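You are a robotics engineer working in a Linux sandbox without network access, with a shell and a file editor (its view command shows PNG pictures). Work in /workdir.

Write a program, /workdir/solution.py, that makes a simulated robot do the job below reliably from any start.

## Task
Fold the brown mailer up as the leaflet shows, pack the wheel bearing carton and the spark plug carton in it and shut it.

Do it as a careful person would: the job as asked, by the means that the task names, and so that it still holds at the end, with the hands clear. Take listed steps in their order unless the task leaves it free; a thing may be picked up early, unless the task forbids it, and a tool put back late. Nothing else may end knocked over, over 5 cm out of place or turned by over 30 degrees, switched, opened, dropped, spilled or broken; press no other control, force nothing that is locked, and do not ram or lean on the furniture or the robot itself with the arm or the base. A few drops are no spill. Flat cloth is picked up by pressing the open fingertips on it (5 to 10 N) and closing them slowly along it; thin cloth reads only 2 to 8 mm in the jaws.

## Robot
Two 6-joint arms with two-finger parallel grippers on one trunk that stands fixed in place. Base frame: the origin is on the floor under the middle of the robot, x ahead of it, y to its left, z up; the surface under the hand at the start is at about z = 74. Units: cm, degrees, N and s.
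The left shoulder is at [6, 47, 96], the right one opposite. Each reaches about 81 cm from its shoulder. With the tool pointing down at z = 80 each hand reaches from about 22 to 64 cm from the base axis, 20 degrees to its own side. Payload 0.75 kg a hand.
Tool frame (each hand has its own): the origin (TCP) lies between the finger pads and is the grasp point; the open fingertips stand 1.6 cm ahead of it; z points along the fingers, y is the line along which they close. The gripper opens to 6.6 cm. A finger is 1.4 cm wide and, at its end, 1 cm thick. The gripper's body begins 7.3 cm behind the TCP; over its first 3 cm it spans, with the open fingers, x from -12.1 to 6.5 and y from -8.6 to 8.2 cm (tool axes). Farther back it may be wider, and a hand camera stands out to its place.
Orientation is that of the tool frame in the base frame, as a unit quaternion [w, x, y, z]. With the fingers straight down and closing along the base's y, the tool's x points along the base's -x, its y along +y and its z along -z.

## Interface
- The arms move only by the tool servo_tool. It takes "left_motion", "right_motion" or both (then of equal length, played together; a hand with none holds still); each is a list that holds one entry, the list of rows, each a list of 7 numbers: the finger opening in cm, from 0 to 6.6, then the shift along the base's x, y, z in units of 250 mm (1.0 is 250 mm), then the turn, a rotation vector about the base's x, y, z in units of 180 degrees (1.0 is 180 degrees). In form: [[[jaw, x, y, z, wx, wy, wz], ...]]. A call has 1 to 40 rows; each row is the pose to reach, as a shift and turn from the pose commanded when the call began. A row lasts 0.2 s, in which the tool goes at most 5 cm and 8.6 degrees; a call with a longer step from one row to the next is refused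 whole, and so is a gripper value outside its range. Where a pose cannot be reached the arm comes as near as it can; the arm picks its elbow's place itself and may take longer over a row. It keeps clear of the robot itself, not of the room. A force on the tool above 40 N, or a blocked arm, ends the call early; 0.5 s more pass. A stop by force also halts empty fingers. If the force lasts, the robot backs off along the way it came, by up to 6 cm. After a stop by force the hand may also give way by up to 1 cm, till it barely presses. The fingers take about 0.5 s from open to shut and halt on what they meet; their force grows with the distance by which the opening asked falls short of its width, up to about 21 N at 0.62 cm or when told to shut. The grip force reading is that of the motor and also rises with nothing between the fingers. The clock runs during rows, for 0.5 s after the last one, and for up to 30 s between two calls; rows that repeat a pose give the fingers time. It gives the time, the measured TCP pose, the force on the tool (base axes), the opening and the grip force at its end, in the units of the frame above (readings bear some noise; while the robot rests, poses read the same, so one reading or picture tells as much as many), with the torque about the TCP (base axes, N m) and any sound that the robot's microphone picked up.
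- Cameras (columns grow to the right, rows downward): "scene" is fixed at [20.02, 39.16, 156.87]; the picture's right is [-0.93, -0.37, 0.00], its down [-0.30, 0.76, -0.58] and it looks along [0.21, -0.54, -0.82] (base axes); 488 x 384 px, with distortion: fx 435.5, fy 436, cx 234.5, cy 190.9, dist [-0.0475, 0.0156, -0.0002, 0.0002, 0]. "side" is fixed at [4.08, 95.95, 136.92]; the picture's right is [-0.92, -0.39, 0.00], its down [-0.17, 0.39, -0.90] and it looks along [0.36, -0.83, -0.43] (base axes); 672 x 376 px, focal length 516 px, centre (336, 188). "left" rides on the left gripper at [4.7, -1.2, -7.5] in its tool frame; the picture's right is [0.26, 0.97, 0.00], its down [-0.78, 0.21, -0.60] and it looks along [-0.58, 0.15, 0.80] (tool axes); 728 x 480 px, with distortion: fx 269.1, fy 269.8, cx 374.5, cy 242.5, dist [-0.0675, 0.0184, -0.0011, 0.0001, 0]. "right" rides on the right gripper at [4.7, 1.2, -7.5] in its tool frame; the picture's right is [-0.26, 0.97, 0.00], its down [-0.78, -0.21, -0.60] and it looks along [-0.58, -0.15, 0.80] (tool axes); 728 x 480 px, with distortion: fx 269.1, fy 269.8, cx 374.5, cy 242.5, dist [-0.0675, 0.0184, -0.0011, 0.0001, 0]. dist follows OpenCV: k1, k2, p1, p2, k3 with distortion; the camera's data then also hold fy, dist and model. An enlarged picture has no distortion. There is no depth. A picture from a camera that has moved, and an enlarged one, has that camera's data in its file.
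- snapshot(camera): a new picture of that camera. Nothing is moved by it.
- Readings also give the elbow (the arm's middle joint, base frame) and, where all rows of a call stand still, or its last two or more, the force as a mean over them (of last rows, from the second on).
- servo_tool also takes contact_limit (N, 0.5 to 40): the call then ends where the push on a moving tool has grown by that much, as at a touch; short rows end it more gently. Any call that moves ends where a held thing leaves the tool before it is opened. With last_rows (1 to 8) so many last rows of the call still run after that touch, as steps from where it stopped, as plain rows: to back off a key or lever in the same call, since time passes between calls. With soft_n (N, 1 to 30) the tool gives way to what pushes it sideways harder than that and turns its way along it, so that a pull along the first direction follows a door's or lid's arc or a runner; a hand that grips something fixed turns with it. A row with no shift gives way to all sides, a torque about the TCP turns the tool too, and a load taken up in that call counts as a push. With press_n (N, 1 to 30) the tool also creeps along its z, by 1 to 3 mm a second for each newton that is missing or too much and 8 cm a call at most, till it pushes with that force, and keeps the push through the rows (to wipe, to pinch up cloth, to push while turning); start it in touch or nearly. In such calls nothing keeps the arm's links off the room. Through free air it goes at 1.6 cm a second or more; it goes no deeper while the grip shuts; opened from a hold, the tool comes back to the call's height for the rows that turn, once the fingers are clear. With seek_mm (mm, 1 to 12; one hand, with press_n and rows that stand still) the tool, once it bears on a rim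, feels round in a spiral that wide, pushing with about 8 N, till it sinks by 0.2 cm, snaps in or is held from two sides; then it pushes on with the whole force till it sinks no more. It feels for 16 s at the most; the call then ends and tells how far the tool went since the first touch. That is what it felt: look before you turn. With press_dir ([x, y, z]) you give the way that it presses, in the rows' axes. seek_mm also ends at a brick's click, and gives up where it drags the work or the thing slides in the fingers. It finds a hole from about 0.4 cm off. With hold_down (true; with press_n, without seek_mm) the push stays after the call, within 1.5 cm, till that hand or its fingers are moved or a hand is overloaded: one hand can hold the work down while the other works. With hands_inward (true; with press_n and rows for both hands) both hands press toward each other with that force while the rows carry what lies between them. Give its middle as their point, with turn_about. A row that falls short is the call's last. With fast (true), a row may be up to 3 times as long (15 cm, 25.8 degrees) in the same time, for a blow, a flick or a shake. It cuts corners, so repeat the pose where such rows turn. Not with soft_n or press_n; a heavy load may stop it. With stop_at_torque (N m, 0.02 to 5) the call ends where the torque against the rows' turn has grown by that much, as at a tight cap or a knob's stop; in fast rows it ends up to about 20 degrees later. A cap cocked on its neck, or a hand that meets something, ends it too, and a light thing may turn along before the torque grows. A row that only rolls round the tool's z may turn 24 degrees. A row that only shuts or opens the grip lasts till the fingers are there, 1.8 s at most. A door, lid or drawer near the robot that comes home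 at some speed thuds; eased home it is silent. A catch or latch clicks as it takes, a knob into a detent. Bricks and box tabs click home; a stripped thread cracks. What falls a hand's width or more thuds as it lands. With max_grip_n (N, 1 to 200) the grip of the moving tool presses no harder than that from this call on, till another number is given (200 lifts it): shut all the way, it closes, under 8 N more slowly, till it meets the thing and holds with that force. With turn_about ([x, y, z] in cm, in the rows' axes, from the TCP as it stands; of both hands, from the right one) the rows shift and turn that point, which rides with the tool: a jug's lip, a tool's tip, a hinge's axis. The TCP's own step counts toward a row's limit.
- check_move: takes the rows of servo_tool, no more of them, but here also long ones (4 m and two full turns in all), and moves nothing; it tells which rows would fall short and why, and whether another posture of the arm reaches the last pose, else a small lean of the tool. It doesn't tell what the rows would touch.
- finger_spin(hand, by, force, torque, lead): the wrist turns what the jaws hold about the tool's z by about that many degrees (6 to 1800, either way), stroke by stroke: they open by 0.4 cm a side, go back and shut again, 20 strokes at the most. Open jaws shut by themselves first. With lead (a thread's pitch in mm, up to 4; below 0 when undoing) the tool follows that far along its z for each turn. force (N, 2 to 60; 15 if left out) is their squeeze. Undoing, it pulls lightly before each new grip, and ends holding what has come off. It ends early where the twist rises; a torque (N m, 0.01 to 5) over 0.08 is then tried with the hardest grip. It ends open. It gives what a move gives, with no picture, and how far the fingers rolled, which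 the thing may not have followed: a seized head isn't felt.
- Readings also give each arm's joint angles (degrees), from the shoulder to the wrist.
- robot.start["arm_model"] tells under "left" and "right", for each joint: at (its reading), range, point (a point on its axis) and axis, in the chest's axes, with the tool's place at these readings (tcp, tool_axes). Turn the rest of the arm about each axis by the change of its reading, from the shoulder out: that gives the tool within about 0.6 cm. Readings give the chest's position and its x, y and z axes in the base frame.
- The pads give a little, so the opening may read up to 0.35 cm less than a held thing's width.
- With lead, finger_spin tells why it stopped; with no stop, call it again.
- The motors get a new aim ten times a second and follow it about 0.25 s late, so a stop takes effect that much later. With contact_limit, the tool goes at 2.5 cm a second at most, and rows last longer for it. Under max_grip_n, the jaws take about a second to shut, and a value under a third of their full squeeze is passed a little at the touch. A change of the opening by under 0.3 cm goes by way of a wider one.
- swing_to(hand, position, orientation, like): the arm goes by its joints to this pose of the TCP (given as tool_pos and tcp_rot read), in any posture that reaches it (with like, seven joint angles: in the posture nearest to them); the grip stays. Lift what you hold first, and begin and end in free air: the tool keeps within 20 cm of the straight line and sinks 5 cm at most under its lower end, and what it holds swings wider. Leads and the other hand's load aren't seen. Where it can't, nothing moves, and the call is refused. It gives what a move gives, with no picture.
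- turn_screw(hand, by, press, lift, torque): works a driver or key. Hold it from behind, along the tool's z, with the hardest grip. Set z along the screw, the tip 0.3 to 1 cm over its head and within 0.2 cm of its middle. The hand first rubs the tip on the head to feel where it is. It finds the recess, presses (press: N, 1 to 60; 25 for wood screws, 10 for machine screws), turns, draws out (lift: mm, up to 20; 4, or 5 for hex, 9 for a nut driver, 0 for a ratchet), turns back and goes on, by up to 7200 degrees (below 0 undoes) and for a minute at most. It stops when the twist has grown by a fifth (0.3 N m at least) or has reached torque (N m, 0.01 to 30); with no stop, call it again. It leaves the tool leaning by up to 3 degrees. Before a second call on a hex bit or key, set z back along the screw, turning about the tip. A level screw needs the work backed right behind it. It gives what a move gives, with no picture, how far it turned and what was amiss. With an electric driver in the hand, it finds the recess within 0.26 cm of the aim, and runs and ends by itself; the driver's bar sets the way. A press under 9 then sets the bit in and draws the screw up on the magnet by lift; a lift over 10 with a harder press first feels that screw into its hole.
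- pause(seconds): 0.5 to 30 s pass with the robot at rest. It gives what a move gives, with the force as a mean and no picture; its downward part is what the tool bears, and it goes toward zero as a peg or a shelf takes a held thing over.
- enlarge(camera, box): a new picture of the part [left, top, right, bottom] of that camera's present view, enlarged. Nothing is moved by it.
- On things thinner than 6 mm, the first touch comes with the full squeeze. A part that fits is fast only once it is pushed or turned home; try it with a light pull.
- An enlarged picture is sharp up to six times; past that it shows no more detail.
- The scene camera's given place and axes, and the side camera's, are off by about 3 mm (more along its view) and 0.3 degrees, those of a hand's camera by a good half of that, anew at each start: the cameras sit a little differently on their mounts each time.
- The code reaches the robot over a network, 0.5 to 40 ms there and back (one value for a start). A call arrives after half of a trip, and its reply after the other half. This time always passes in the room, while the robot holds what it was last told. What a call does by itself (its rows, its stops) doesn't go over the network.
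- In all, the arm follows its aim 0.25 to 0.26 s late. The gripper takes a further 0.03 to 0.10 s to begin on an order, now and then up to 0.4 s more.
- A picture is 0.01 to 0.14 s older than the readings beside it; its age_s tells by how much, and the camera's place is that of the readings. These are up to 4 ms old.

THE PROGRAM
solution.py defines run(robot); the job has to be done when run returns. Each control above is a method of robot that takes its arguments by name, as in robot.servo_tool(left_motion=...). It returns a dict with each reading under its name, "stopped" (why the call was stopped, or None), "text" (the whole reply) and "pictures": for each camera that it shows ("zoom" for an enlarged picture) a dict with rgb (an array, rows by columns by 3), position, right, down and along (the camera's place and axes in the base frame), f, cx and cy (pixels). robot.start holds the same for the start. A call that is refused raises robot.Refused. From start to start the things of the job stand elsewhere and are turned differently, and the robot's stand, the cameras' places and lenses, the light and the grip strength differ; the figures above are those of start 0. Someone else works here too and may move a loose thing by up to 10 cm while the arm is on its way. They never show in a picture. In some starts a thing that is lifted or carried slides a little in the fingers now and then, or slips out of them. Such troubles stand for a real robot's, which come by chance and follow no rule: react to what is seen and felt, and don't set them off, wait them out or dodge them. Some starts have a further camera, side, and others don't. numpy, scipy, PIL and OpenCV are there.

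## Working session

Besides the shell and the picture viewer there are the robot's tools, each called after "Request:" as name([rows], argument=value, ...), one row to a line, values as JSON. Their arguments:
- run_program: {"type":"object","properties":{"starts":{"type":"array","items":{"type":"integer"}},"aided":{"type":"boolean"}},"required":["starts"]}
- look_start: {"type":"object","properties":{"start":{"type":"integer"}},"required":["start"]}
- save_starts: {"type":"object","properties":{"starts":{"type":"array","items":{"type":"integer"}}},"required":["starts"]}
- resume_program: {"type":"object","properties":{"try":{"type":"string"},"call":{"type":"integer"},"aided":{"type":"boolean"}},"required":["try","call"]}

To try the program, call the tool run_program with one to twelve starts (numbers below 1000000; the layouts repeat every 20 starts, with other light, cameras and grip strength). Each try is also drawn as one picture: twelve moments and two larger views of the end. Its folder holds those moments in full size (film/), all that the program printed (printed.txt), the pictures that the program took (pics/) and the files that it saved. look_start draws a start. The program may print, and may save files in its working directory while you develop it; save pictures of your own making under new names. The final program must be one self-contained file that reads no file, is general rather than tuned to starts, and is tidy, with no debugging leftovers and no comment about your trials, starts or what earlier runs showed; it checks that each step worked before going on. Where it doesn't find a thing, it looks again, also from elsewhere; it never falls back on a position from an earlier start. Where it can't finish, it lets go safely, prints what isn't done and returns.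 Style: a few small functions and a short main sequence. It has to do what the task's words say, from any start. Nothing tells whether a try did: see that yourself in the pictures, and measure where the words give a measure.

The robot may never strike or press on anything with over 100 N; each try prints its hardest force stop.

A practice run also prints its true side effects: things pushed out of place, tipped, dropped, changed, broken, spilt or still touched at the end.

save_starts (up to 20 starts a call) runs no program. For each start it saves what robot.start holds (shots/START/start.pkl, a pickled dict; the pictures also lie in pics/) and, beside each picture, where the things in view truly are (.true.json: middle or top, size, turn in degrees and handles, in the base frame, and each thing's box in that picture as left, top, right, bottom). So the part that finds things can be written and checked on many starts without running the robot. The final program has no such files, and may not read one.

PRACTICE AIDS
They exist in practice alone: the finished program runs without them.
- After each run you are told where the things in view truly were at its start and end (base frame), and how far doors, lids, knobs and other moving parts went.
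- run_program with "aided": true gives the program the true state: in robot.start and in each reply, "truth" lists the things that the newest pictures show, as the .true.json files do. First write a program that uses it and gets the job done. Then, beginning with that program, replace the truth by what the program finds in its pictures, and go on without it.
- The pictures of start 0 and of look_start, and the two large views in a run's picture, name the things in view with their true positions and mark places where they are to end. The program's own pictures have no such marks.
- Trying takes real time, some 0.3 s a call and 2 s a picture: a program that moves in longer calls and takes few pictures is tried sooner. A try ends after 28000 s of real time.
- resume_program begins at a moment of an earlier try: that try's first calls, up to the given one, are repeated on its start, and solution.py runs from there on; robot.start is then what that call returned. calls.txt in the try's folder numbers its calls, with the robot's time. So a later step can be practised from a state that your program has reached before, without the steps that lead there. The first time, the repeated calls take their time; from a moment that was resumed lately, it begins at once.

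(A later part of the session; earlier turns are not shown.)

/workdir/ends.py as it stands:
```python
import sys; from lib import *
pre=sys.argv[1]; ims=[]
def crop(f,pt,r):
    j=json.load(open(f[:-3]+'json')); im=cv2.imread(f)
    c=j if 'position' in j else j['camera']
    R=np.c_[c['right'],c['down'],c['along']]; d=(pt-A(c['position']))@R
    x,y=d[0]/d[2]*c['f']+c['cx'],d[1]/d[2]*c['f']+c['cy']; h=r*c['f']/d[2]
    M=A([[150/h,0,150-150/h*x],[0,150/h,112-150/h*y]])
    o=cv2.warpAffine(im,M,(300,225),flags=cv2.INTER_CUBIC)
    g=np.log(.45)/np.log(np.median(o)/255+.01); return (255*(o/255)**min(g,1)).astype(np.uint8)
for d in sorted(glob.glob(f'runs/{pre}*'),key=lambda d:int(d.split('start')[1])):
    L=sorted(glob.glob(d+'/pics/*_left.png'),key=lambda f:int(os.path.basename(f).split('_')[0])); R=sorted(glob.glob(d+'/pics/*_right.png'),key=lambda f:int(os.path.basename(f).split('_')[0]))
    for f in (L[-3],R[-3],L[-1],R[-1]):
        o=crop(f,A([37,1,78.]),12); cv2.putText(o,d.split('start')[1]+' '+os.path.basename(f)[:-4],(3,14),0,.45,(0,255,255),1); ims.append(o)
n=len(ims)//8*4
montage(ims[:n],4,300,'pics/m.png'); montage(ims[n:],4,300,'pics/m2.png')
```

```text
truly, at the end (base frame, cm): brown mailer middle [37.8, 0.9, 74.1], turned -89.0 degrees; wheel bearing carton middle [37.3, -3.5, 75.0], turned 90.0 degrees; brown mailer inside top [38.2, 0.9, 74.2], turned -89.0 degrees; spark plug carton middle [39.6, 3.3, 75.2], turned 95.0 degrees; brown mailer left wall top middle [37.7, 9.2, 80.0], turned to 91.4 degrees (shut 90.0, open 0.0); brown mailer right wall top middle [37.9, -7.5, 80.0], turned to 87.4 degrees (shut 90.0, open 0.0); brown mailer left outer wall middle [37.6, 9.5, 77.1], turned to 89.5 degrees (shut 90.0, open 0.0); brown mailer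 left lid wing middle [37.7, 8.5, 77.6], turned to 92.6 degrees (shut 90.0, open 0.0); brown mailer left front ear middle [35.0, 9.2, 76.9], turned to 89.4 degrees (shut 90.0, open 0.0); brown mailer left inner wall middle [37.7, 8.9, 77.1], turned to 87.9 degrees (shut 90.0, open 0.0); brown mailer left back ear middle [40.2, 9.2, 76.8], turned to 89.4 degrees (shut 90.0, open 0.0); brown mailer right outer wall middle [37.9, -7.8, 77.1], turned to 89.5 degrees (shut 90.0, open 0.0); brown mailer right front ear middle [35.2, -7.5, 76.9], turned to 89.4 degrees (shut 90.0, open 0.0); brown mailer right lid wing middle [38.0, -6.9, 77.6], turned to 90.2 degrees (shut 90.0, open 0.0); brown mailer right inner wall middle [37.9, -7.2, 77.1], turned to 91.9 degrees (shut 90.0, open 0.0); brown mailer right back ear middle [40.5, -7.5, 76.8], turned to 89.4 degrees (shut 90.0, open 0.0)
truly, parts that move: brown mailer left front ear turns from 90 (shut) to 0 (open) degrees: -0 at the start, -4.5 to 144.1 on the way, 89.4 at the end; brown mailer front wall turns from 90 (shut) to 0 (open) degrees: 0 at the start, 0 to 142 on the way, 89.2 at the end; brown mailer left outer wall turns from 90 (shut) to 0 (open) degrees: -0 at the start, -1.1 to 90.4 on the way, 89.5 at the end; brown mailer left wall top turns from 90 (shut) to 0 (open) degrees: -0 at the start, -0.1 to 103.8 on the way, 91.4 at the end; brown mailer left back ear turns from 90 (shut) to 0 (open) degrees: 0 at the start, -27.6 to 141.4 on the way, 89.4 at the end; brown mailer back wall turns from 90 (shut) to 0 (open) degrees: -0 at the start, -0.4 to 151.8 on the way, 90.9 at the end; brown mailer left inner wall turns from 90 (shut) to 0 (open) degrees: -0 at the start, -0 to 107.8 on the way, 87.9 at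 the end; brown mailer right front ear turns from 90 (shut) to 0 (open) degrees: -0 at the start, -5.1 to 143.6 on the way, 89.4 at the end
The mailer is packed and shut.

start 116: the program ran to its end; ended at 1326 s after 755 calls; force stops 0; side effects: none; picture: runs/067_start116/film.png
truly, at the start (base frame, cm): brown mailer middle [39.8, 0.0, 74.1], turned 40.0 degrees; wheel bearing carton middle [50.5, -17.5, 74.8], turned 149.0 degrees; brown mailer inside top [39.6, 0.3, 74.2], turned 40.0 degrees; spark plug carton middle [26.1, -23.6, 75.0], turned -95.0 degrees; brown mailer left front ear middle [36.7, -12.3, 74.1], turned to -0.0 degrees (shut 90.0, open 0.0); brown mailer left wall top middle [28.6, -9.5, 74.1], turned to -0.0 degrees (shut 90.0, open 0.0); brown mailer left inner wall middle [26.2, -11.5, 74.1], turned to -0.0 degrees (shut 90.0, open 0.0); brown mailer left outer wall middle [31.0, -7.4, 74.1], turned to -0.0 degrees (shut 90.0, open 0.0); brown mailer back wall middle [35.0, 5.8, 74.1], turned to -0.0 degrees (shut 90.0, open 0.0); brown mailer left back ear middle [27.2, -1.0, 74.1], turned to 0.0 degrees (shut 90.0, open 0.0); brown mailer left lid wing middle [22.6, 5.1, 74.1], turned to 0.0 degrees (shut 90.0, open 0.0); brown mailer lid middle [30.2, 11.5, 74.1], turned to -0.0 degrees (shut 90.0, open 0.0); brown mailer front wall middle [44.7, -5.7, 74.1], turned to 0.0 degrees (shut 90.0, open 0.0); brown mailer tuck flap middle [25.6, 16.9, 74.1], turned to -0.0 degrees (shut 90.0, open 0.0); brown mailer right lid wing middle [37.7, 17.9, 74.1], turned to 0.0 degrees (shut 90.0, open 0.0); brown mailer right back ear middle [43.0, 12.3, 74.1], turned to 0.0 degrees (shut 90.0, open 0.0)
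truly, at the end (base frame, cm): brown mailer middle [38.5, 0.7, 74.1], turned -90.0 degrees; wheel bearing carton middle [37.7, -3.8, 75.0], turned -88.0 degrees; brown mailer inside top [38.9, 0.7, 74.2], turned -90.0 degrees; spark plug carton middle [40.4, 3.2, 75.2], turned -85.0 degrees; brown mailer left wall top middle [38.4, 9.1, 80.0], turned to 92.9 degrees (shut 90.0, open 0.0); brown mailer right wall top middle [38.5, -7.7, 80.0], turned to 90.3 degrees (shut 90.0, open 0.0); brown mailer left outer wall middle [38.4, 9.3, 77.1], turned to 89.6 degrees (shut 90.0, open 0.0); brown mailer left lid wing middle [38.5, 8.3, 77.6], turned to 93.3 degrees (shut 90.0, open 0.0); brown mailer left front ear middle [35.7, 9.1, 76.9], turned to 89.4 degrees (shut 90.0, open 0.0); brown mailer left inner wall middle [38.4, 8.8, 77.1], turned to 86.4 degrees (shut 90.0, open 0.0); brown mailer left back ear middle [41.0, 9.1, 76.8], turned to 89.4 degrees (shut 90.0, open 0.0); brown mailer right outer wall middle [38.5, -7.9, 77.1], turned to 89.5 degrees (shut 90.0, open 0.0); brown mailer right lid wing middle [38.6, -7.1, 77.6], turned to 89.0 degrees (shut 90.0, open 0.0); brown mailer right front ear middle [35.9, -7.7, 76.9], turned to 89.4 degrees (shut 90.0, open 0.0); brown mailer right inner wall middle [38.5, -7.4, 77.1], turned to 89.0 degrees (shut 90.0, open 0.0); brown mailer right back ear middle [41.1, -7.6, 76.8], turned to 89.4 degrees (shut 90.0, open 0.0)
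truly, parts that move: brown mailer left front ear turns from 90 (shut) to 0 (open) degrees: -0 at the start, -4.6 to 145.1 on the way, 89.4 at the end; brown mailer left wall top turns from 90 (shut) to 0 (open) degrees: -0 at the start, -0.4 to 103.1 on the way, 92.9 at the end; brown mailer left inner wall turns from 90 (shut) to 0 (open) degrees: -0 at the start, -0 to 108.5 on the way, 86.4 at the end; brown mailer left outer wall turns from 90 (shut) to 0 (open) degrees: -0 at the start, -1.3 to 90.4 on the way, 89.6 at the end; brown mailer back wall turns from 90 (shut) to 0 (open) degrees: -0 at the start, -0.6 to 152.4 on the way, 91.2 at the end; brown mailer left back ear turns from 90 (shut) to 0 (open) degrees: 0 at the start, -27.6 to 144.2 on the way, 89.4 at the end; brown mailer left lid wing turns from 90 (shut) to 0 (open) degrees: 0 at the start, -1.4 to 160.2 on the way, 93.3 at the end; brown mailer lid turns from 90 (shut) to 0 (open) degrees: -0 at the start, -1.9 to 92.7 on the way, 91.4 at the end
The mailer is packed and shut.

start 117: the program ran to its end; ended at 1251 s after 715 calls; force stops 0; side effects: none; picture: runs/067_start117/film.png
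truly, at the start (base frame, cm): brown mailer middle [42.1, 11.3, 74.1], turned -159.0 degrees; wheel bearing carton middle [41.1, -21.5, 74.8], turned -74.0 degrees; brown mailer inside top [42.3, 11.0, 74.2], turned -159.0 degrees; spark plug carton middle [31.9, -21.0, 75.0], turned -16.0 degrees; brown mailer right front ear middle [29.9, 14.5, 74.1], turned to -0.0 degrees (shut 90.0, open 0.0); brown mailer right outer wall middle [31.4, 7.2, 74.1], turned to -0.0 degrees (shut 90.0, open 0.0); brown mailer front wall middle [39.4, 18.4, 74.1], turned to 0.0 degrees (shut 90.0, open 0.0); brown mailer right wall top middle [28.4, 6.0, 74.1], turned to -0.0 degrees (shut 90.0, open 0.0); brown mailer tuck flap middle [50.1, -9.3, 74.1], turned to -0.0 degrees (shut 90.0, open 0.0); brown mailer right inner wall middle [25.5, 4.9, 74.1], turned to -0.0 degrees (shut 90.0, open 0.0); brown mailer right lid wing middle [38.3, -6.2, 74.1], turned to 0.0 degrees (shut 90.0, open 0.0); brown mailer right back ear middle [35.2, 0.8, 74.1], turned to 0.0 degrees (shut 90.0, open 0.0); brown mailer back wall middle [44.9, 4.3, 74.1], turned to -0.0 degrees (shut 90.0, open 0.0); brown mailer lid middle [47.5, -2.6, 74.1], turned to -0.0 degrees (shut 90.0, open 0.0); brown mailer left front ear middle [49.1, 21.9, 74.1], turned to -0.0 degrees (shut 90.0, open 0.0); brown mailer left outer wall middle [52.9, 15.5, 74.1], turned to -0.0 degrees (shut 90.0, open 0.0)
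truly, at the end (base frame, cm): brown mailer middle [38.2, 1.2, 74.1], turned -88.0 degrees; wheel bearing carton middle [37.2, -3.3, 75.0], turned 90.0 degrees; brown mailer inside top [38.6, 1.2, 74.2], turned -88.0 degrees; spark plug carton middle [40.1, 3.5, 75.2], turned 97.0 degrees; brown mailer left wall top middle [37.9, 9.6, 80.0], turned to 91.9 degrees (shut 90.0, open 0.0); brown mailer right wall top middle [38.4, -7.2, 80.0], turned to 91.4 degrees (shut 90.0, open 0.0); brown mailer left outer wall middle [37.9, 9.8, 77.1], turned to 89.5 degrees (shut 90.0, open 0.0); brown mailer left lid wing middle [38.0, 8.9, 77.6], turned to 91.7 degrees (shut 90.0, open 0.0); brown mailer left front ear middle [35.3, 9.5, 76.9], turned to 89.4 degrees (shut 90.0, open 0.0); brown mailer left inner wall middle [37.9, 9.3, 77.1], turned to 87.4 degrees (shut 90.0, open 0.0); brown mailer left back ear middle [40.5, 9.6, 76.8], turned to 89.4 degrees (shut 90.0, open 0.0); brown mailer right front ear middle [35.8, -7.3, 76.9], turned to 89.4 degrees (shut 90.0, open 0.0); brown mailer right outer wall middle [38.5, -7.4, 77.1], turned to 89.5 degrees (shut 90.0, open 0.0); brown mailer right lid wing middle [38.5, -6.5, 77.6], turned to 92.4 degrees (shut 90.0, open 0.0); brown mailer right inner wall middle [38.4, -6.9, 77.1], turned to 87.9 degrees (shut 90.0, open 0.0); brown mailer right back ear middle [41.0, -7.1, 76.8], turned to 89.4 degrees (shut 90.0, open 0.0)
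truly, parts that move: brown mailer right front ear turns from 90 (shut) to 0 (open) degrees: -0 at the start, -5.5 to 142.3 on the way, 89.4 at the end; brown mailer right outer wall turns from 90 (shut) to 0 (open) degrees: -0 at the start, -2 to 90.4 on the way, 89.5 at the end; brown mailer front wall turns from 90 (shut) to 0 (open) degrees: 0 at the start, 0 to 141.9 on the way, 89.2 at the end; brown mailer right wall top turns from 90 (shut) to 0 (open) degrees: -0 at the start, -0 to 103.4 on the way, 91.4 at the end; brown mailer tuck flap turns from 90 (shut) to 0 (open) degrees: -0 at the start, -2.5 to 116 on the way, 88 at the end; brown mailer right inner wall turns from 90 (shut) to 0 (open) degrees: -0 at the start, -0 to 108.1 on the way, 87.9 at the end; brown mailer right lid wing turns from 90 (shut) to 0 (open) degrees: 0 at the start, -12.7 to 154.6 on the way, 92.4 at the end; brown mailer right back ear turns from 90 (shut) to 0 (open) degrees: 0 at the start, -13.4 to 138.8 on the way, 89.4 at the end
The mailer is packed and shut.

start 118: the program ran to its end; ended at 1244 s after 656 calls; force stops 0; side effects: none; picture: runs/067_start118/film.png
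truly, at the start (base frame, cm): brown mailer middle [33.3, -0.6, 74.1], turned -94.0 degrees; wheel bearing carton middle [47.2, -22.3, 74.8], turned 144.0 degrees; brown mailer inside top [33.7, -0.7, 74.2], turned -94.0 degrees; spark plug carton middle [37.2, -27.1, 75.0], turned 60.0 degrees; brown mailer left outer wall middle [34.0, 10.9, 74.1], turned to -0.0 degrees (shut 90.0, open 0.0); brown mailer left back ear middle [41.3, 9.2, 74.1], turned to 0.0 degrees (shut 90.0, open 0.0); brown mailer back wall middle [40.8, -1.1, 74.1], turned to -0.0 degrees (shut 90.0, open 0.0); brown mailer left wall top middle [34.2, 14.1, 74.1], turned to -0.0 degrees (shut 90.0, open 0.0); brown mailer left front ear middle [26.6, 10.2, 74.1], turned to -0.0 degrees (shut 90.0, open 0.0); brown mailer front wall middle [25.8, -0.1, 74.1], turned to 0.0 degrees (shut 90.0, open 0.0); brown mailer left inner wall middle [34.5, 17.2, 74.1], turned to -0.0 degrees (shut 90.0, open 0.0); brown mailer left lid wing middle [48.9, 8.3, 74.1], turned to 0.0 degrees (shut 90.0, open 0.0); brown mailer lid middle [48.2, -1.6, 74.1], turned to -0.0 degrees (shut 90.0, open 0.0); brown mailer right back ear middle [39.9, -11.4, 74.1], turned to 0.0 degrees (shut 90.0, open 0.0); brown mailer right outer wall middle [32.5, -12.1, 74.1], turned to -0.0 degrees (shut 90.0, open 0.0); brown mailer right front ear middle [25.2, -10.4, 74.1], turned to -0.0 degrees (shut 90.0, open 0.0)
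truly, at the end (base frame, cm): brown mailer middle [37.8, 1.0, 74.1], turned -89.0 degrees; wheel bearing carton middle [36.7, -3.7, 75.0], turned -89.0 degrees; brown mailer inside top [38.2, 1.0, 74.2], turned -89.0 degrees; spark plug carton middle [39.3, 3.4, 75.2], turned 97.0 degrees; brown mailer left wall top middle [37.6, 9.4, 80.0], turned to 86.7 degrees (shut 90.0, open 0.0); brown mailer right wall top middle [37.9, -7.4, 80.0], turned to 85.2 degrees (shut 90.0, open 0.0); brown mailer left outer wall middle [37.6, 9.6, 77.1], turned to 89.5 degrees (shut 90.0, open 0.0); brown mailer left lid wing middle [37.7, 8.7, 77.6], turned to 91.1 degrees (shut 90.0, open 0.0); brown mailer left front ear middle [34.9, 9.3, 76.9], turned to 89.4 degrees (shut 90.0, open 0.0); brown mailer left inner wall middle [37.6, 9.1, 77.2], turned to 92.6 degrees (shut 90.0, open 0.0); brown mailer left back ear middle [40.2, 9.4, 76.8], turned to 89.4 degrees (shut 90.0, open 0.0); brown mailer right front ear middle [35.3, -7.4, 76.9], turned to 89.4 degrees (shut 90.0, open 0.0); brown mailer right outer wall middle [38.0, -7.6, 77.1], turned to 89.6 degrees (shut 90.0, open 0.0); brown mailer right lid wing middle [38.0, -6.7, 77.6], turned to 92.2 degrees (shut 90.0, open 0.0); brown mailer right inner wall middle [37.9, -7.1, 77.2], turned to 94.1 degrees (shut 90.0, open 0.0); brown mailer right back ear middle [40.5, -7.3, 76.8], turned to 89.4 degrees (shut 90.0, open 0.0)
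truly, parts that move: brown mailer left outer wall turns from 90 (shut) to 0 (open) degrees: -0 at the start, -1.3 to 90.4 on the way, 89.5 at the end; brown mailer left back ear turns from 90 (shut) to 0 (open) degrees: 0 at the start, -27.5 to 145 on the way, 89.4 at the end; brown mailer back wall turns from 90 (shut) to 0 (open) degrees: -0 at the start, -0.6 to 152.6 on the way, 91.2 at the end; brown mailer left wall top turns from 90 (shut) to 0 (open) degrees: -0 at the start, -0.3 to 91.9 on the way, 86.7 at the end; brown mailer left front ear turns from 90 (shut) to 0 (open) degrees: -0 at the start, -4.2 to 143.8 on the way, 89.4 at the end; brown mailer front wall turns from 90 (shut) to 0 (open) degrees: 0 at the start, 0 to 141.8 on the way, 89.1 at the end; brown mailer left inner wall turns from 90 (shut) to 0 (open) degrees: -0 at the start, -0 to 108.4 on the way, 92.6 at the end; brown mailer left lid wing turns from 90 (shut) to 0 (open) degrees: 0 at the start, -1.4 to 154.7 on the way, 91.1 at the end
The mailer is packed and shut.

start 119: the program ran to its end; ended at 1457 s after 812 calls; force stops 0; side effects: none; picture: runs/067_start119/film.png
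truly, at the start (base frame, cm): brown mailer middle [31.6, 7.1, 74.1], turned -100.0 degrees; wheel bearing carton middle [42.5, -21.5, 74.8], turned -89.0 degrees; brown mailer inside top [32.0, 7.0, 74.2], turned -100.0 degrees; spark plug carton middle [28.3, -24.4, 75.0], turned 108.0 degrees; brown mailer back wall middle [39.1, 5.7, 74.1], turned to -0.0 degrees (shut 90.0, open 0.0); brown mailer right back ear middle [37.1, -4.4, 74.1], turned to 0.0 degrees (shut 90.0, open 0.0); brown mailer front wall middle [24.2, 8.4, 74.1], turned to 0.0 degrees (shut 90.0, open 0.0); brown mailer right outer wall middle [29.6, -4.3, 74.1], turned to -0.0 degrees (shut 90.0, open 0.0); brown mailer lid middle [46.4, 4.4, 74.1], turned to -0.0 degrees (shut 90.0, open 0.0); brown mailer left back ear middle [40.7, 15.9, 74.1], turned to 0.0 degrees (shut 90.0, open 0.0); brown mailer left outer wall middle [33.6, 18.4, 74.1], turned to -0.0 degrees (shut 90.0, open 0.0); brown mailer right wall top middle [29.1, -7.4, 74.1], turned to -0.0 degrees (shut 90.0, open 0.0); brown mailer right front ear middle [22.6, -1.8, 74.1], turned to -0.0 degrees (shut 90.0, open 0.0); brown mailer right lid wing middle [44.7, -5.3, 74.1], turned to 0.0 degrees (shut 90.0, open 0.0); brown mailer left front ear middle [26.2, 18.5, 74.1], turned to -0.0 degrees (shut 90.0, open 0.0); brown mailer left lid wing middle [48.1, 14.2, 74.1], turned to 0.0 degrees (shut 90.0, open 0.0)
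truly, at the end (base frame, cm): brown mailer middle [37.7, 1.0, 74.1], turned -89.0 degrees; wheel bearing carton middle [37.1, -3.5, 75.0], turned 89.0 degrees; brown mailer inside top [38.1, 1.0, 74.2], turned -89.0 degrees; spark plug carton middle [39.5, 3.4, 75.2], turned 97.0 degrees; brown mailer left wall top middle [37.6, 9.4, 80.0], turned to 90.8 degrees (shut 90.0, open 0.0); brown mailer right wall top middle [37.7, -7.4, 80.0], turned to 87.9 degrees (shut 90.0, open 0.0); brown mailer left outer wall middle [37.6, 9.6, 77.1], turned to 89.5 degrees (shut 90.0, open 0.0); brown mailer left lid wing middle [37.7, 8.7, 77.6], turned to 91.8 degrees (shut 90.0, open 0.0); brown mailer left front ear middle [34.9, 9.4, 76.9], turned to 89.4 degrees (shut 90.0, open 0.0); brown mailer left inner wall middle [37.6, 9.1, 77.1], turned to 88.5 degrees (shut 90.0, open 0.0); brown mailer left back ear middle [40.1, 9.4, 76.8], turned to 89.4 degrees (shut 90.0, open 0.0); brown mailer right outer wall middle [37.7, -7.6, 77.1], turned to 89.5 degrees (shut 90.0, open 0.0); brown mailer right front ear middle [35.1, -7.4, 76.9], turned to 89.4 degrees (shut 90.0, open 0.0); brown mailer right lid wing middle [37.8, -6.7, 77.6], turned to 91.5 degrees (shut 90.0, open 0.0); brown mailer right inner wall middle [37.7, -7.1, 77.1], turned to 91.4 degrees (shut 90.0, open 0.0); brown mailer right back ear middle [40.3, -7.3, 76.8], turned to 89.4 degrees (shut 90.0, open 0.0)
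truly, parts that move: brown mailer back wall turns from 90 (shut) to 0 (open) degrees: -0 at the start, -0.6 to 152.8 on the way, 91.1 at the end; brown mailer right back ear turns from 90 (shut) to 0 (open) degrees: 0 at the start, -13.4 to 137 on the way, 89.4 at the end; brown mailer front wall turns from 90 (shut) to 0 (open) degrees: 0 at the start, 0 to 141.8 on the way, 89.2 at the end; brown mailer right outer wall turns from 90 (shut) to 0 (open) degrees: -0 at the start, -1.9 to 90.3 on the way, 89.5 at the end; brown mailer lid turns from 90 (shut) to 0 (open) degrees: -0 at the start, -5.5 to 92.7 on the way, 91.5 at the end; brown mailer left back ear turns from 90 (shut) to 0 (open) degrees: 0 at the start, -27.5 to 144.5 on the way, 89.4 at the end; brown mailer left outer wall turns from 90 (shut) to 0 (open) degrees: -0 at the start, -1.2 to 90.4 on the way, 89.5 at the end; brown mailer right wall top turns from 90 (shut) to 0 (open) degrees: -0 at the start, -0.3 to 91.4 on the way, 87.9 at the end
raise front: the right wing crease stands at 6 degrees
The mailer is packed and shut.
```

```bash
cd /workdir && python3 ends.py 067; for s in 110 111 112 113 114 115 116 117 118 119; do echo $s $(grep -v '^\s*$' runs/067_start$s/printed.txt | tr '\n' '|'); done
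```

```text
110 The mailer is packed and shut.|
111 set aside wheel bearing carton: the carton is not in the fingers|The mailer is packed and shut.|
112 The mailer is packed and shut.|
113 The mailer is packed and shut.|
114 The mailer is packed and shut.|
115 The mailer is packed and shut.|
116 The mailer is packed and shut.|
117 The mailer is packed and shut.|
118 The mailer is packed and shut.|
119 raise front: the right wing crease stands at 6 degrees|The mailer is packed and shut.|
```

View /workdir/pics/m.png

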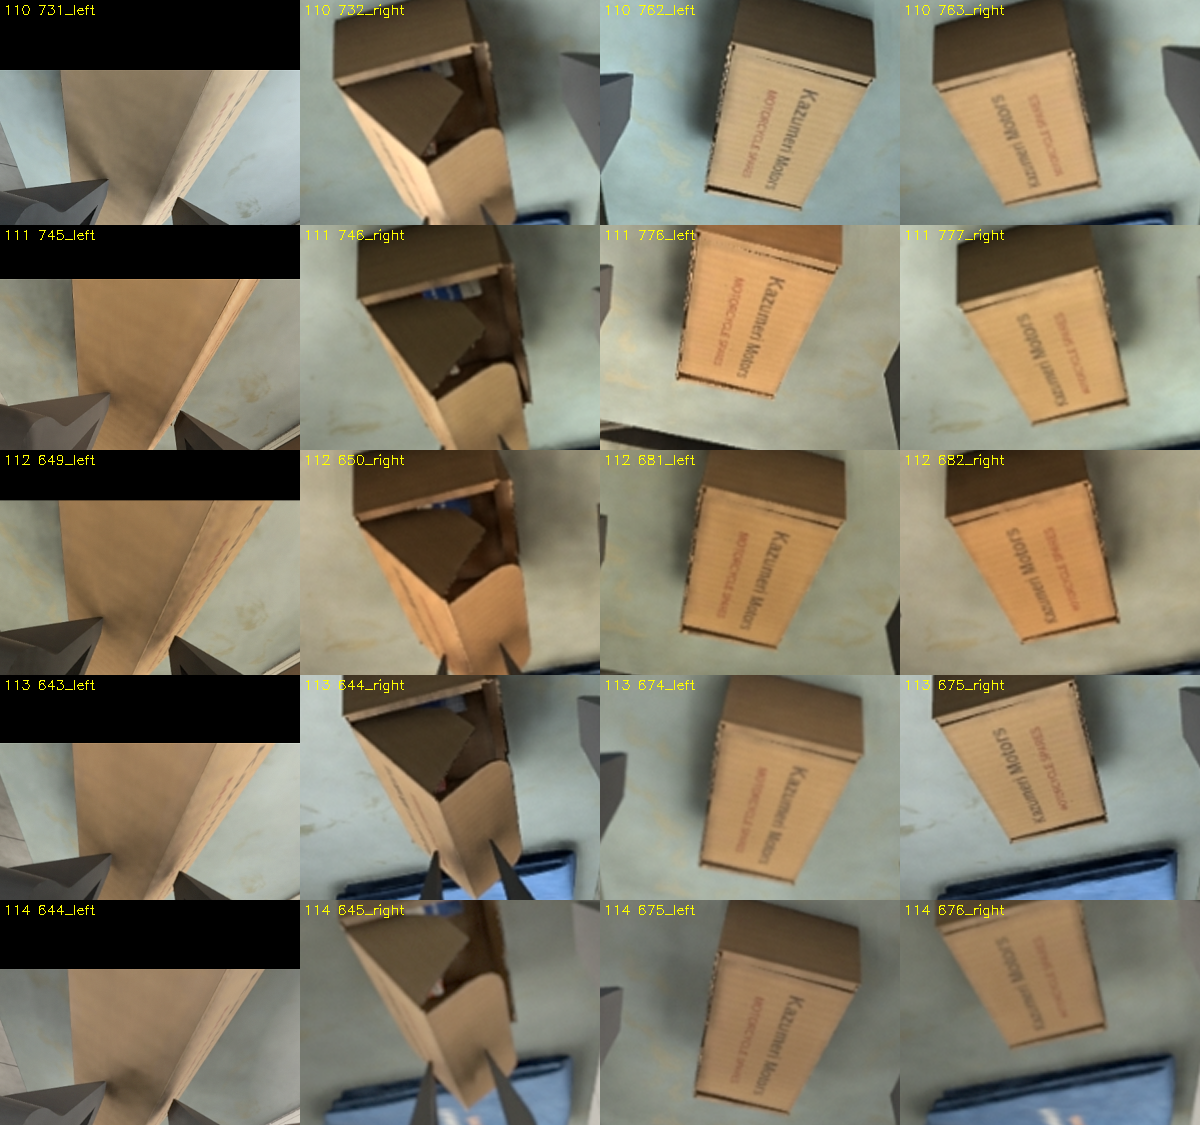

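View /workdir/pics/m2.png

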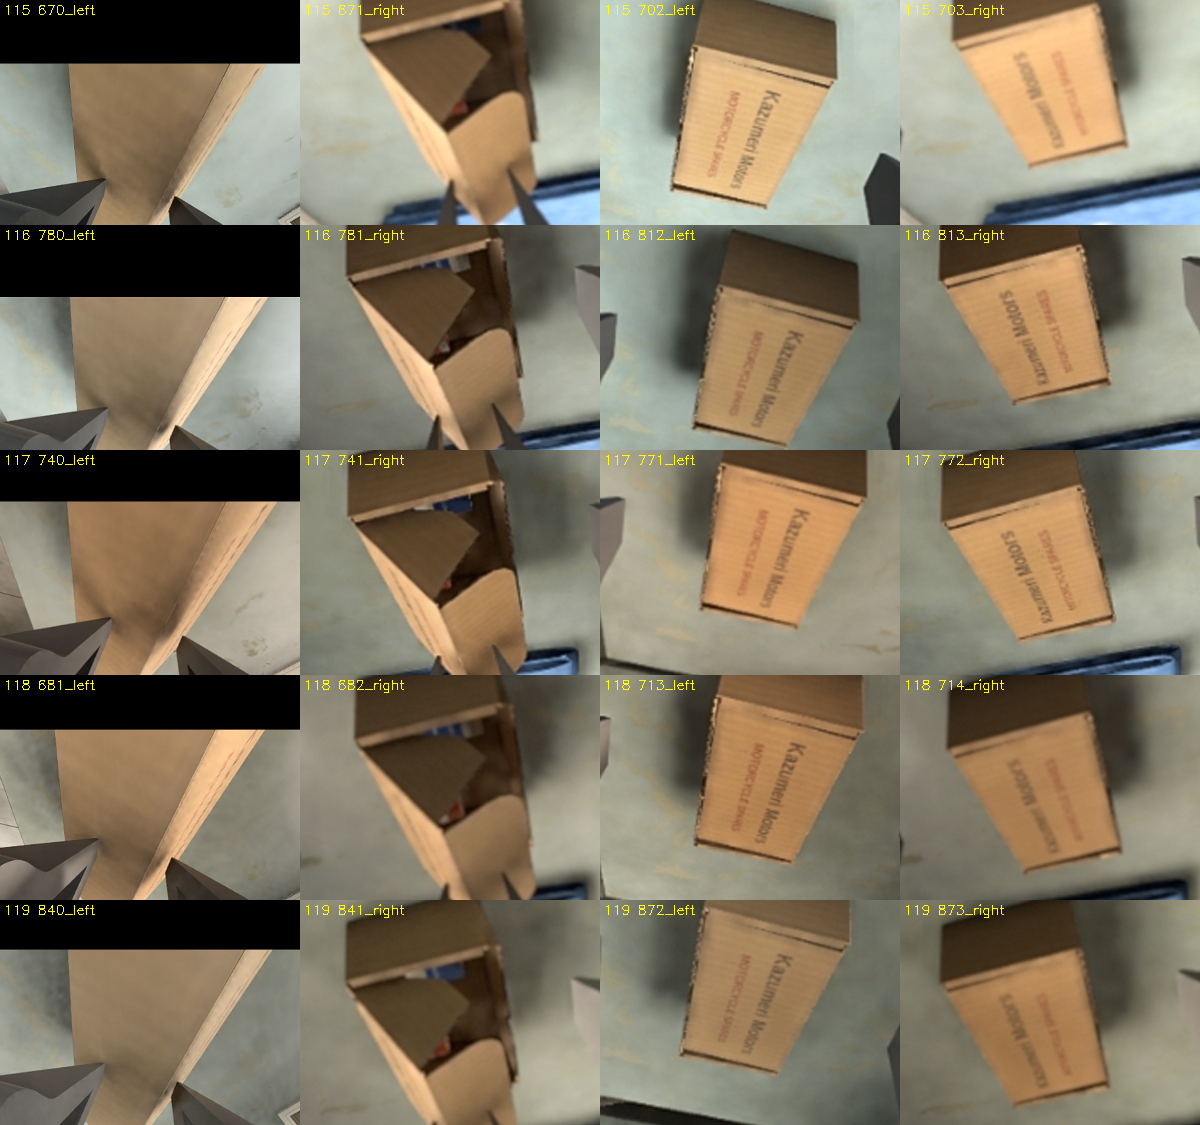

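Request:
run_program(starts=[100,101,102,103,104,105,106,107,108,109])

```text
start 100: the program ran to its end; ended at 1344 s after 700 calls; force stops 0; side effects: none; picture: runs/068_start100/film.png
truly, at the start (base frame, cm): brown mailer middle [38.1, -1.4, 74.1], turned -81.0 degrees; wheel bearing carton middle [38.2, -27.2, 74.8], turned 102.0 degrees; brown mailer inside top [38.5, -1.3, 74.2], turned -81.0 degrees; spark plug carton middle [56.6, -22.1, 75.0], turned -37.0 degrees; brown mailer left outer wall middle [36.2, 10.0, 74.1], turned to -0.0 degrees (shut 90.0, open 0.0); brown mailer left front ear middle [29.1, 7.6, 74.1], turned to -0.0 degrees (shut 90.0, open 0.0); brown mailer front wall middle [30.7, -2.6, 74.1], turned to 0.0 degrees (shut 90.0, open 0.0); brown mailer left wall top middle [35.7, 13.1, 74.1], turned to -0.0 degrees (shut 90.0, open 0.0); brown mailer left back ear middle [43.7, 10.0, 74.1], turned to 0.0 degrees (shut 90.0, open 0.0); brown mailer back wall middle [45.5, -0.2, 74.1], turned to -0.0 degrees (shut 90.0, open 0.0); brown mailer left inner wall middle [35.2, 16.2, 74.1], turned to -0.0 degrees (shut 90.0, open 0.0); brown mailer right front ear middle [32.5, -12.8, 74.1], turned to -0.0 degrees (shut 90.0, open 0.0); brown mailer right outer wall middle [39.9, -12.8, 74.1], turned to -0.0 degrees (shut 90.0, open 0.0); brown mailer left lid wing middle [51.3, 10.8, 74.1], turned to 0.0 degrees (shut 90.0, open 0.0); brown mailer right inner wall middle [41.0, -19.0, 74.1], turned to -0.0 degrees (shut 90.0, open 0.0); brown mailer lid middle [52.9, 1.0, 74.1], turned to -0.0 degrees (shut 90.0, open 0.0)
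truly, at the end (base frame, cm): brown mailer middle [37.1, 1.0, 74.1], turned -88.0 degrees; wheel bearing carton middle [36.6, -3.3, 75.0], turned -89.0 degrees; brown mailer inside top [37.5, 1.1, 74.2], turned -88.0 degrees; spark plug carton middle [38.9, 3.4, 75.2], turned 91.0 degrees; brown mailer left wall top middle [36.9, 9.4, 80.0], turned to 89.5 degrees (shut 90.0, open 0.0); brown mailer right wall top middle [37.4, -7.3, 80.0], turned to 86.9 degrees (shut 90.0, open 0.0); brown mailer left outer wall middle [36.9, 9.6, 77.1], turned to 89.5 degrees (shut 90.0, open 0.0); brown mailer left lid wing middle [37.0, 8.7, 77.6], turned to 92.5 degrees (shut 90.0, open 0.0); brown mailer left front ear middle [34.2, 9.3, 76.9], turned to 89.4 degrees (shut 90.0, open 0.0); brown mailer left inner wall middle [36.9, 9.1, 77.1], turned to 89.8 degrees (shut 90.0, open 0.0); brown mailer left back ear middle [39.5, 9.5, 76.8], turned to 89.4 degrees (shut 90.0, open 0.0); brown mailer right outer wall middle [37.4, -7.6, 77.1], turned to 89.5 degrees (shut 90.0, open 0.0); brown mailer right front ear middle [34.7, -7.4, 76.9], turned to 89.4 degrees (shut 90.0, open 0.0); brown mailer right lid wing middle [37.4, -6.7, 77.6], turned to 90.8 degrees (shut 90.0, open 0.0); brown mailer right inner wall middle [37.4, -7.0, 77.2], turned to 92.4 degrees (shut 90.0, open 0.0); brown mailer right back ear middle [39.9, -7.2, 76.8], turned to 89.4 degrees (shut 90.0, open 0.0)
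truly, parts that move: brown mailer left outer wall turns from 90 (shut) to 0 (open) degrees: -0 at the start, -1.1 to 90.4 on the way, 89.5 at the end; brown mailer left front ear turns from 90 (shut) to 0 (open) degrees: -0 at the start, -4 to 142.5 on the way, 89.4 at the end; brown mailer front wall turns from 90 (shut) to 0 (open) degrees: 0 at the start, 0 to 141.5 on the way, 89.1 at the end; brown mailer left wall top turns from 90 (shut) to 0 (open) degrees: -0 at the start, -0.4 to 103.2 on the way, 89.5 at the end; brown mailer left back ear turns from 90 (shut) to 0 (open) degrees: 0 at the start, -27.5 to 139.6 on the way, 89.4 at the end; brown mailer back wall turns from 90 (shut) to 0 (open) degrees: -0 at the start, -0.4 to 152.8 on the way, 91.2 at the end; brown mailer left inner wall turns from 90 (shut) to 0 (open) degrees: -0 at the start, -0 to 108.2 on the way, 89.8 at the end; brown mailer right front ear turns from 90 (shut) to 0 (open) degrees: -0 at the start, -4.8 to 140.3 on the way, 89.4 at the end
The mailer is packed and shut.

start 101: the program ran to its end; ended at 1324 s after 726 calls; force stops 0; side effects: none; picture: runs/068_start101/film.png
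truly, at the start (base frame, cm): brown mailer middle [41.5, 6.9, 74.1], turned -152.0 degrees; wheel bearing carton middle [60.6, -27.1, 74.8], turned 25.0 degrees; brown mailer inside top [41.7, 6.5, 74.2], turned -152.0 degrees; spark plug carton middle [40.6, -32.6, 75.0], turned 15.0 degrees; brown mailer right front ear middle [28.9, 8.6, 74.1], turned to -0.0 degrees (shut 90.0, open 0.0); brown mailer right outer wall middle [31.3, 1.5, 74.1], turned to -0.0 degrees (shut 90.0, open 0.0); brown mailer front wall middle [38.0, 13.5, 74.1], turned to 0.0 degrees (shut 90.0, open 0.0); brown mailer right wall top middle [28.4, 0.0, 74.1], turned to -0.0 degrees (shut 90.0, open 0.0); brown mailer right back ear middle [35.8, -4.5, 74.1], turned to 0.0 degrees (shut 90.0, open 0.0); brown mailer right inner wall middle [25.7, -1.4, 74.1], turned to -0.0 degrees (shut 90.0, open 0.0); brown mailer back wall middle [45.0, 0.2, 74.1], turned to -0.0 degrees (shut 90.0, open 0.0); brown mailer left front ear middle [47.2, 18.2, 74.1], turned to -0.0 degrees (shut 90.0, open 0.0); brown mailer left outer wall middle [51.7, 12.2, 74.1], turned to -0.0 degrees (shut 90.0, open 0.0); brown mailer right lid wing middle [39.7, -11.1, 74.1], turned to 0.0 degrees (shut 90.0, open 0.0); brown mailer lid middle [48.4, -6.4, 74.1], turned to -0.0 degrees (shut 90.0, open 0.0); brown mailer left back ear middle [54.1, 5.1, 74.1], turned to 0.0 degrees (shut 90.0, open 0.0)
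truly, at the end (base frame, cm): brown mailer middle [37.5, 1.1, 74.1], turned -89.0 degrees; wheel bearing carton middle [36.9, -3.5, 75.0], turned 89.0 degrees; brown mailer inside top [37.9, 1.2, 74.2], turned -89.0 degrees; spark plug carton middle [39.5, 3.5, 75.2], turned 93.0 degrees; brown mailer left wall top middle [37.3, 9.5, 80.0], turned to 88.9 degrees (shut 90.0, open 0.0); brown mailer right wall top middle [37.6, -7.2, 80.0], turned to 86.6 degrees (shut 90.0, open 0.0); brown mailer left lid wing middle [37.4, 8.9, 77.6], turned to 89.0 degrees (shut 90.0, open 0.0); brown mailer left outer wall middle [37.3, 9.8, 77.1], turned to 89.5 degrees (shut 90.0, open 0.0); brown mailer left front ear middle [34.7, 9.5, 76.9], turned to 89.4 degrees (shut 90.0, open 0.0); brown mailer left inner wall middle [37.3, 9.2, 77.1], turned to 90.4 degrees (shut 90.0, open 0.0); brown mailer left back ear middle [39.9, 9.6, 76.8], turned to 89.4 degrees (shut 90.0, open 0.0); brown mailer right outer wall middle [37.6, -7.5, 77.1], turned to 89.5 degrees (shut 90.0, open 0.0); brown mailer right front ear middle [35.0, -7.3, 76.9], turned to 89.4 degrees (shut 90.0, open 0.0); brown mailer right lid wing middle [37.7, -6.5, 77.6], turned to 91.8 degrees (shut 90.0, open 0.0); brown mailer right inner wall middle [37.6, -6.9, 77.2], turned to 92.7 degrees (shut 90.0, open 0.0); brown mailer right back ear middle [40.2, -7.2, 76.8], turned to 89.4 degrees (shut 90.0, open 0.0)
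truly, parts that move: brown mailer right front ear turns from 90 (shut) to 0 (open) degrees: -0 at the start, -4.8 to 141.9 on the way, 89.4 at the end; brown mailer right outer wall turns from 90 (shut) to 0 (open) degrees: -0 at the start, -0.5 to 90.2 on the way, 89.5 at the end; brown mailer front wall turns from 90 (shut) to 0 (open) degrees: 0 at the start, 0 to 141.6 on the way, 89.2 at the end; brown mailer right wall top turns from 90 (shut) to 0 (open) degrees: -0 at the start, -0 to 89.4 on the way, 86.6 at the end; brown mailer right back ear turns from 90 (shut) to 0 (open) degrees: 0 at the start, -12.8 to 136.8 on the way, 89.4 at the end; brown mailer right inner wall turns from 90 (shut) to 0 (open) degrees: -0 at the start, -0.1 to 107.9 on the way, 92.7 at the end; brown mailer back wall turns from 90 (shut) to 0 (open) degrees: -0 at the start, -0.5 to 151.7 on the way, 91 at the end; brown mailer left front ear turns from 90 (shut) to 0 (open) degrees: -0 at the start, -4.1 to 146.3 on the way, 89.4 at the end
set aside spark plug carton: the carton is not in the fingers
fold ear -1 1: the left back ear has sprung back
The mailer is packed and shut.

start 102: the program ran to its end; ended at 1209 s after 616 calls; force stops 0; side effects: none; picture: runs/068_start102/film.png
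truly, at the start (base frame, cm): brown mailer middle [34.9, 1.5, 74.1], turned -85.0 degrees; wheel bearing carton middle [33.3, -32.7, 74.8], turned 107.0 degrees; brown mailer inside top [35.3, 1.5, 74.2], turned -85.0 degrees; spark plug carton middle [30.7, -24.1, 75.0], turned -122.0 degrees; brown mailer back wall middle [42.4, 2.2, 74.1], turned to -0.0 degrees (shut 90.0, open 0.0); brown mailer front wall middle [27.4, 0.8, 74.1], turned to 0.0 degrees (shut 90.0, open 0.0); brown mailer left outer wall middle [33.8, 13.0, 74.1], turned to -0.0 degrees (shut 90.0, open 0.0); brown mailer left back ear middle [41.3, 12.4, 74.1], turned to 0.0 degrees (shut 90.0, open 0.0); brown mailer left front ear middle [26.6, 11.1, 74.1], turned to -0.0 degrees (shut 90.0, open 0.0); brown mailer right outer wall middle [36.0, -10.0, 74.1], turned to -0.0 degrees (shut 90.0, open 0.0); brown mailer right back ear middle [43.2, -8.1, 74.1], turned to 0.0 degrees (shut 90.0, open 0.0); brown mailer right front ear middle [28.5, -9.5, 74.1], turned to -0.0 degrees (shut 90.0, open 0.0); brown mailer left wall top middle [33.5, 16.1, 74.1], turned to -0.0 degrees (shut 90.0, open 0.0); brown mailer lid middle [49.8, 2.8, 74.1], turned to -0.0 degrees (shut 90.0, open 0.0); brown mailer right wall top middle [36.2, -13.2, 74.1], turned to -0.0 degrees (shut 90.0, open 0.0); brown mailer left inner wall middle [33.3, 19.2, 74.1], turned to -0.0 degrees (shut 90.0, open 0.0)
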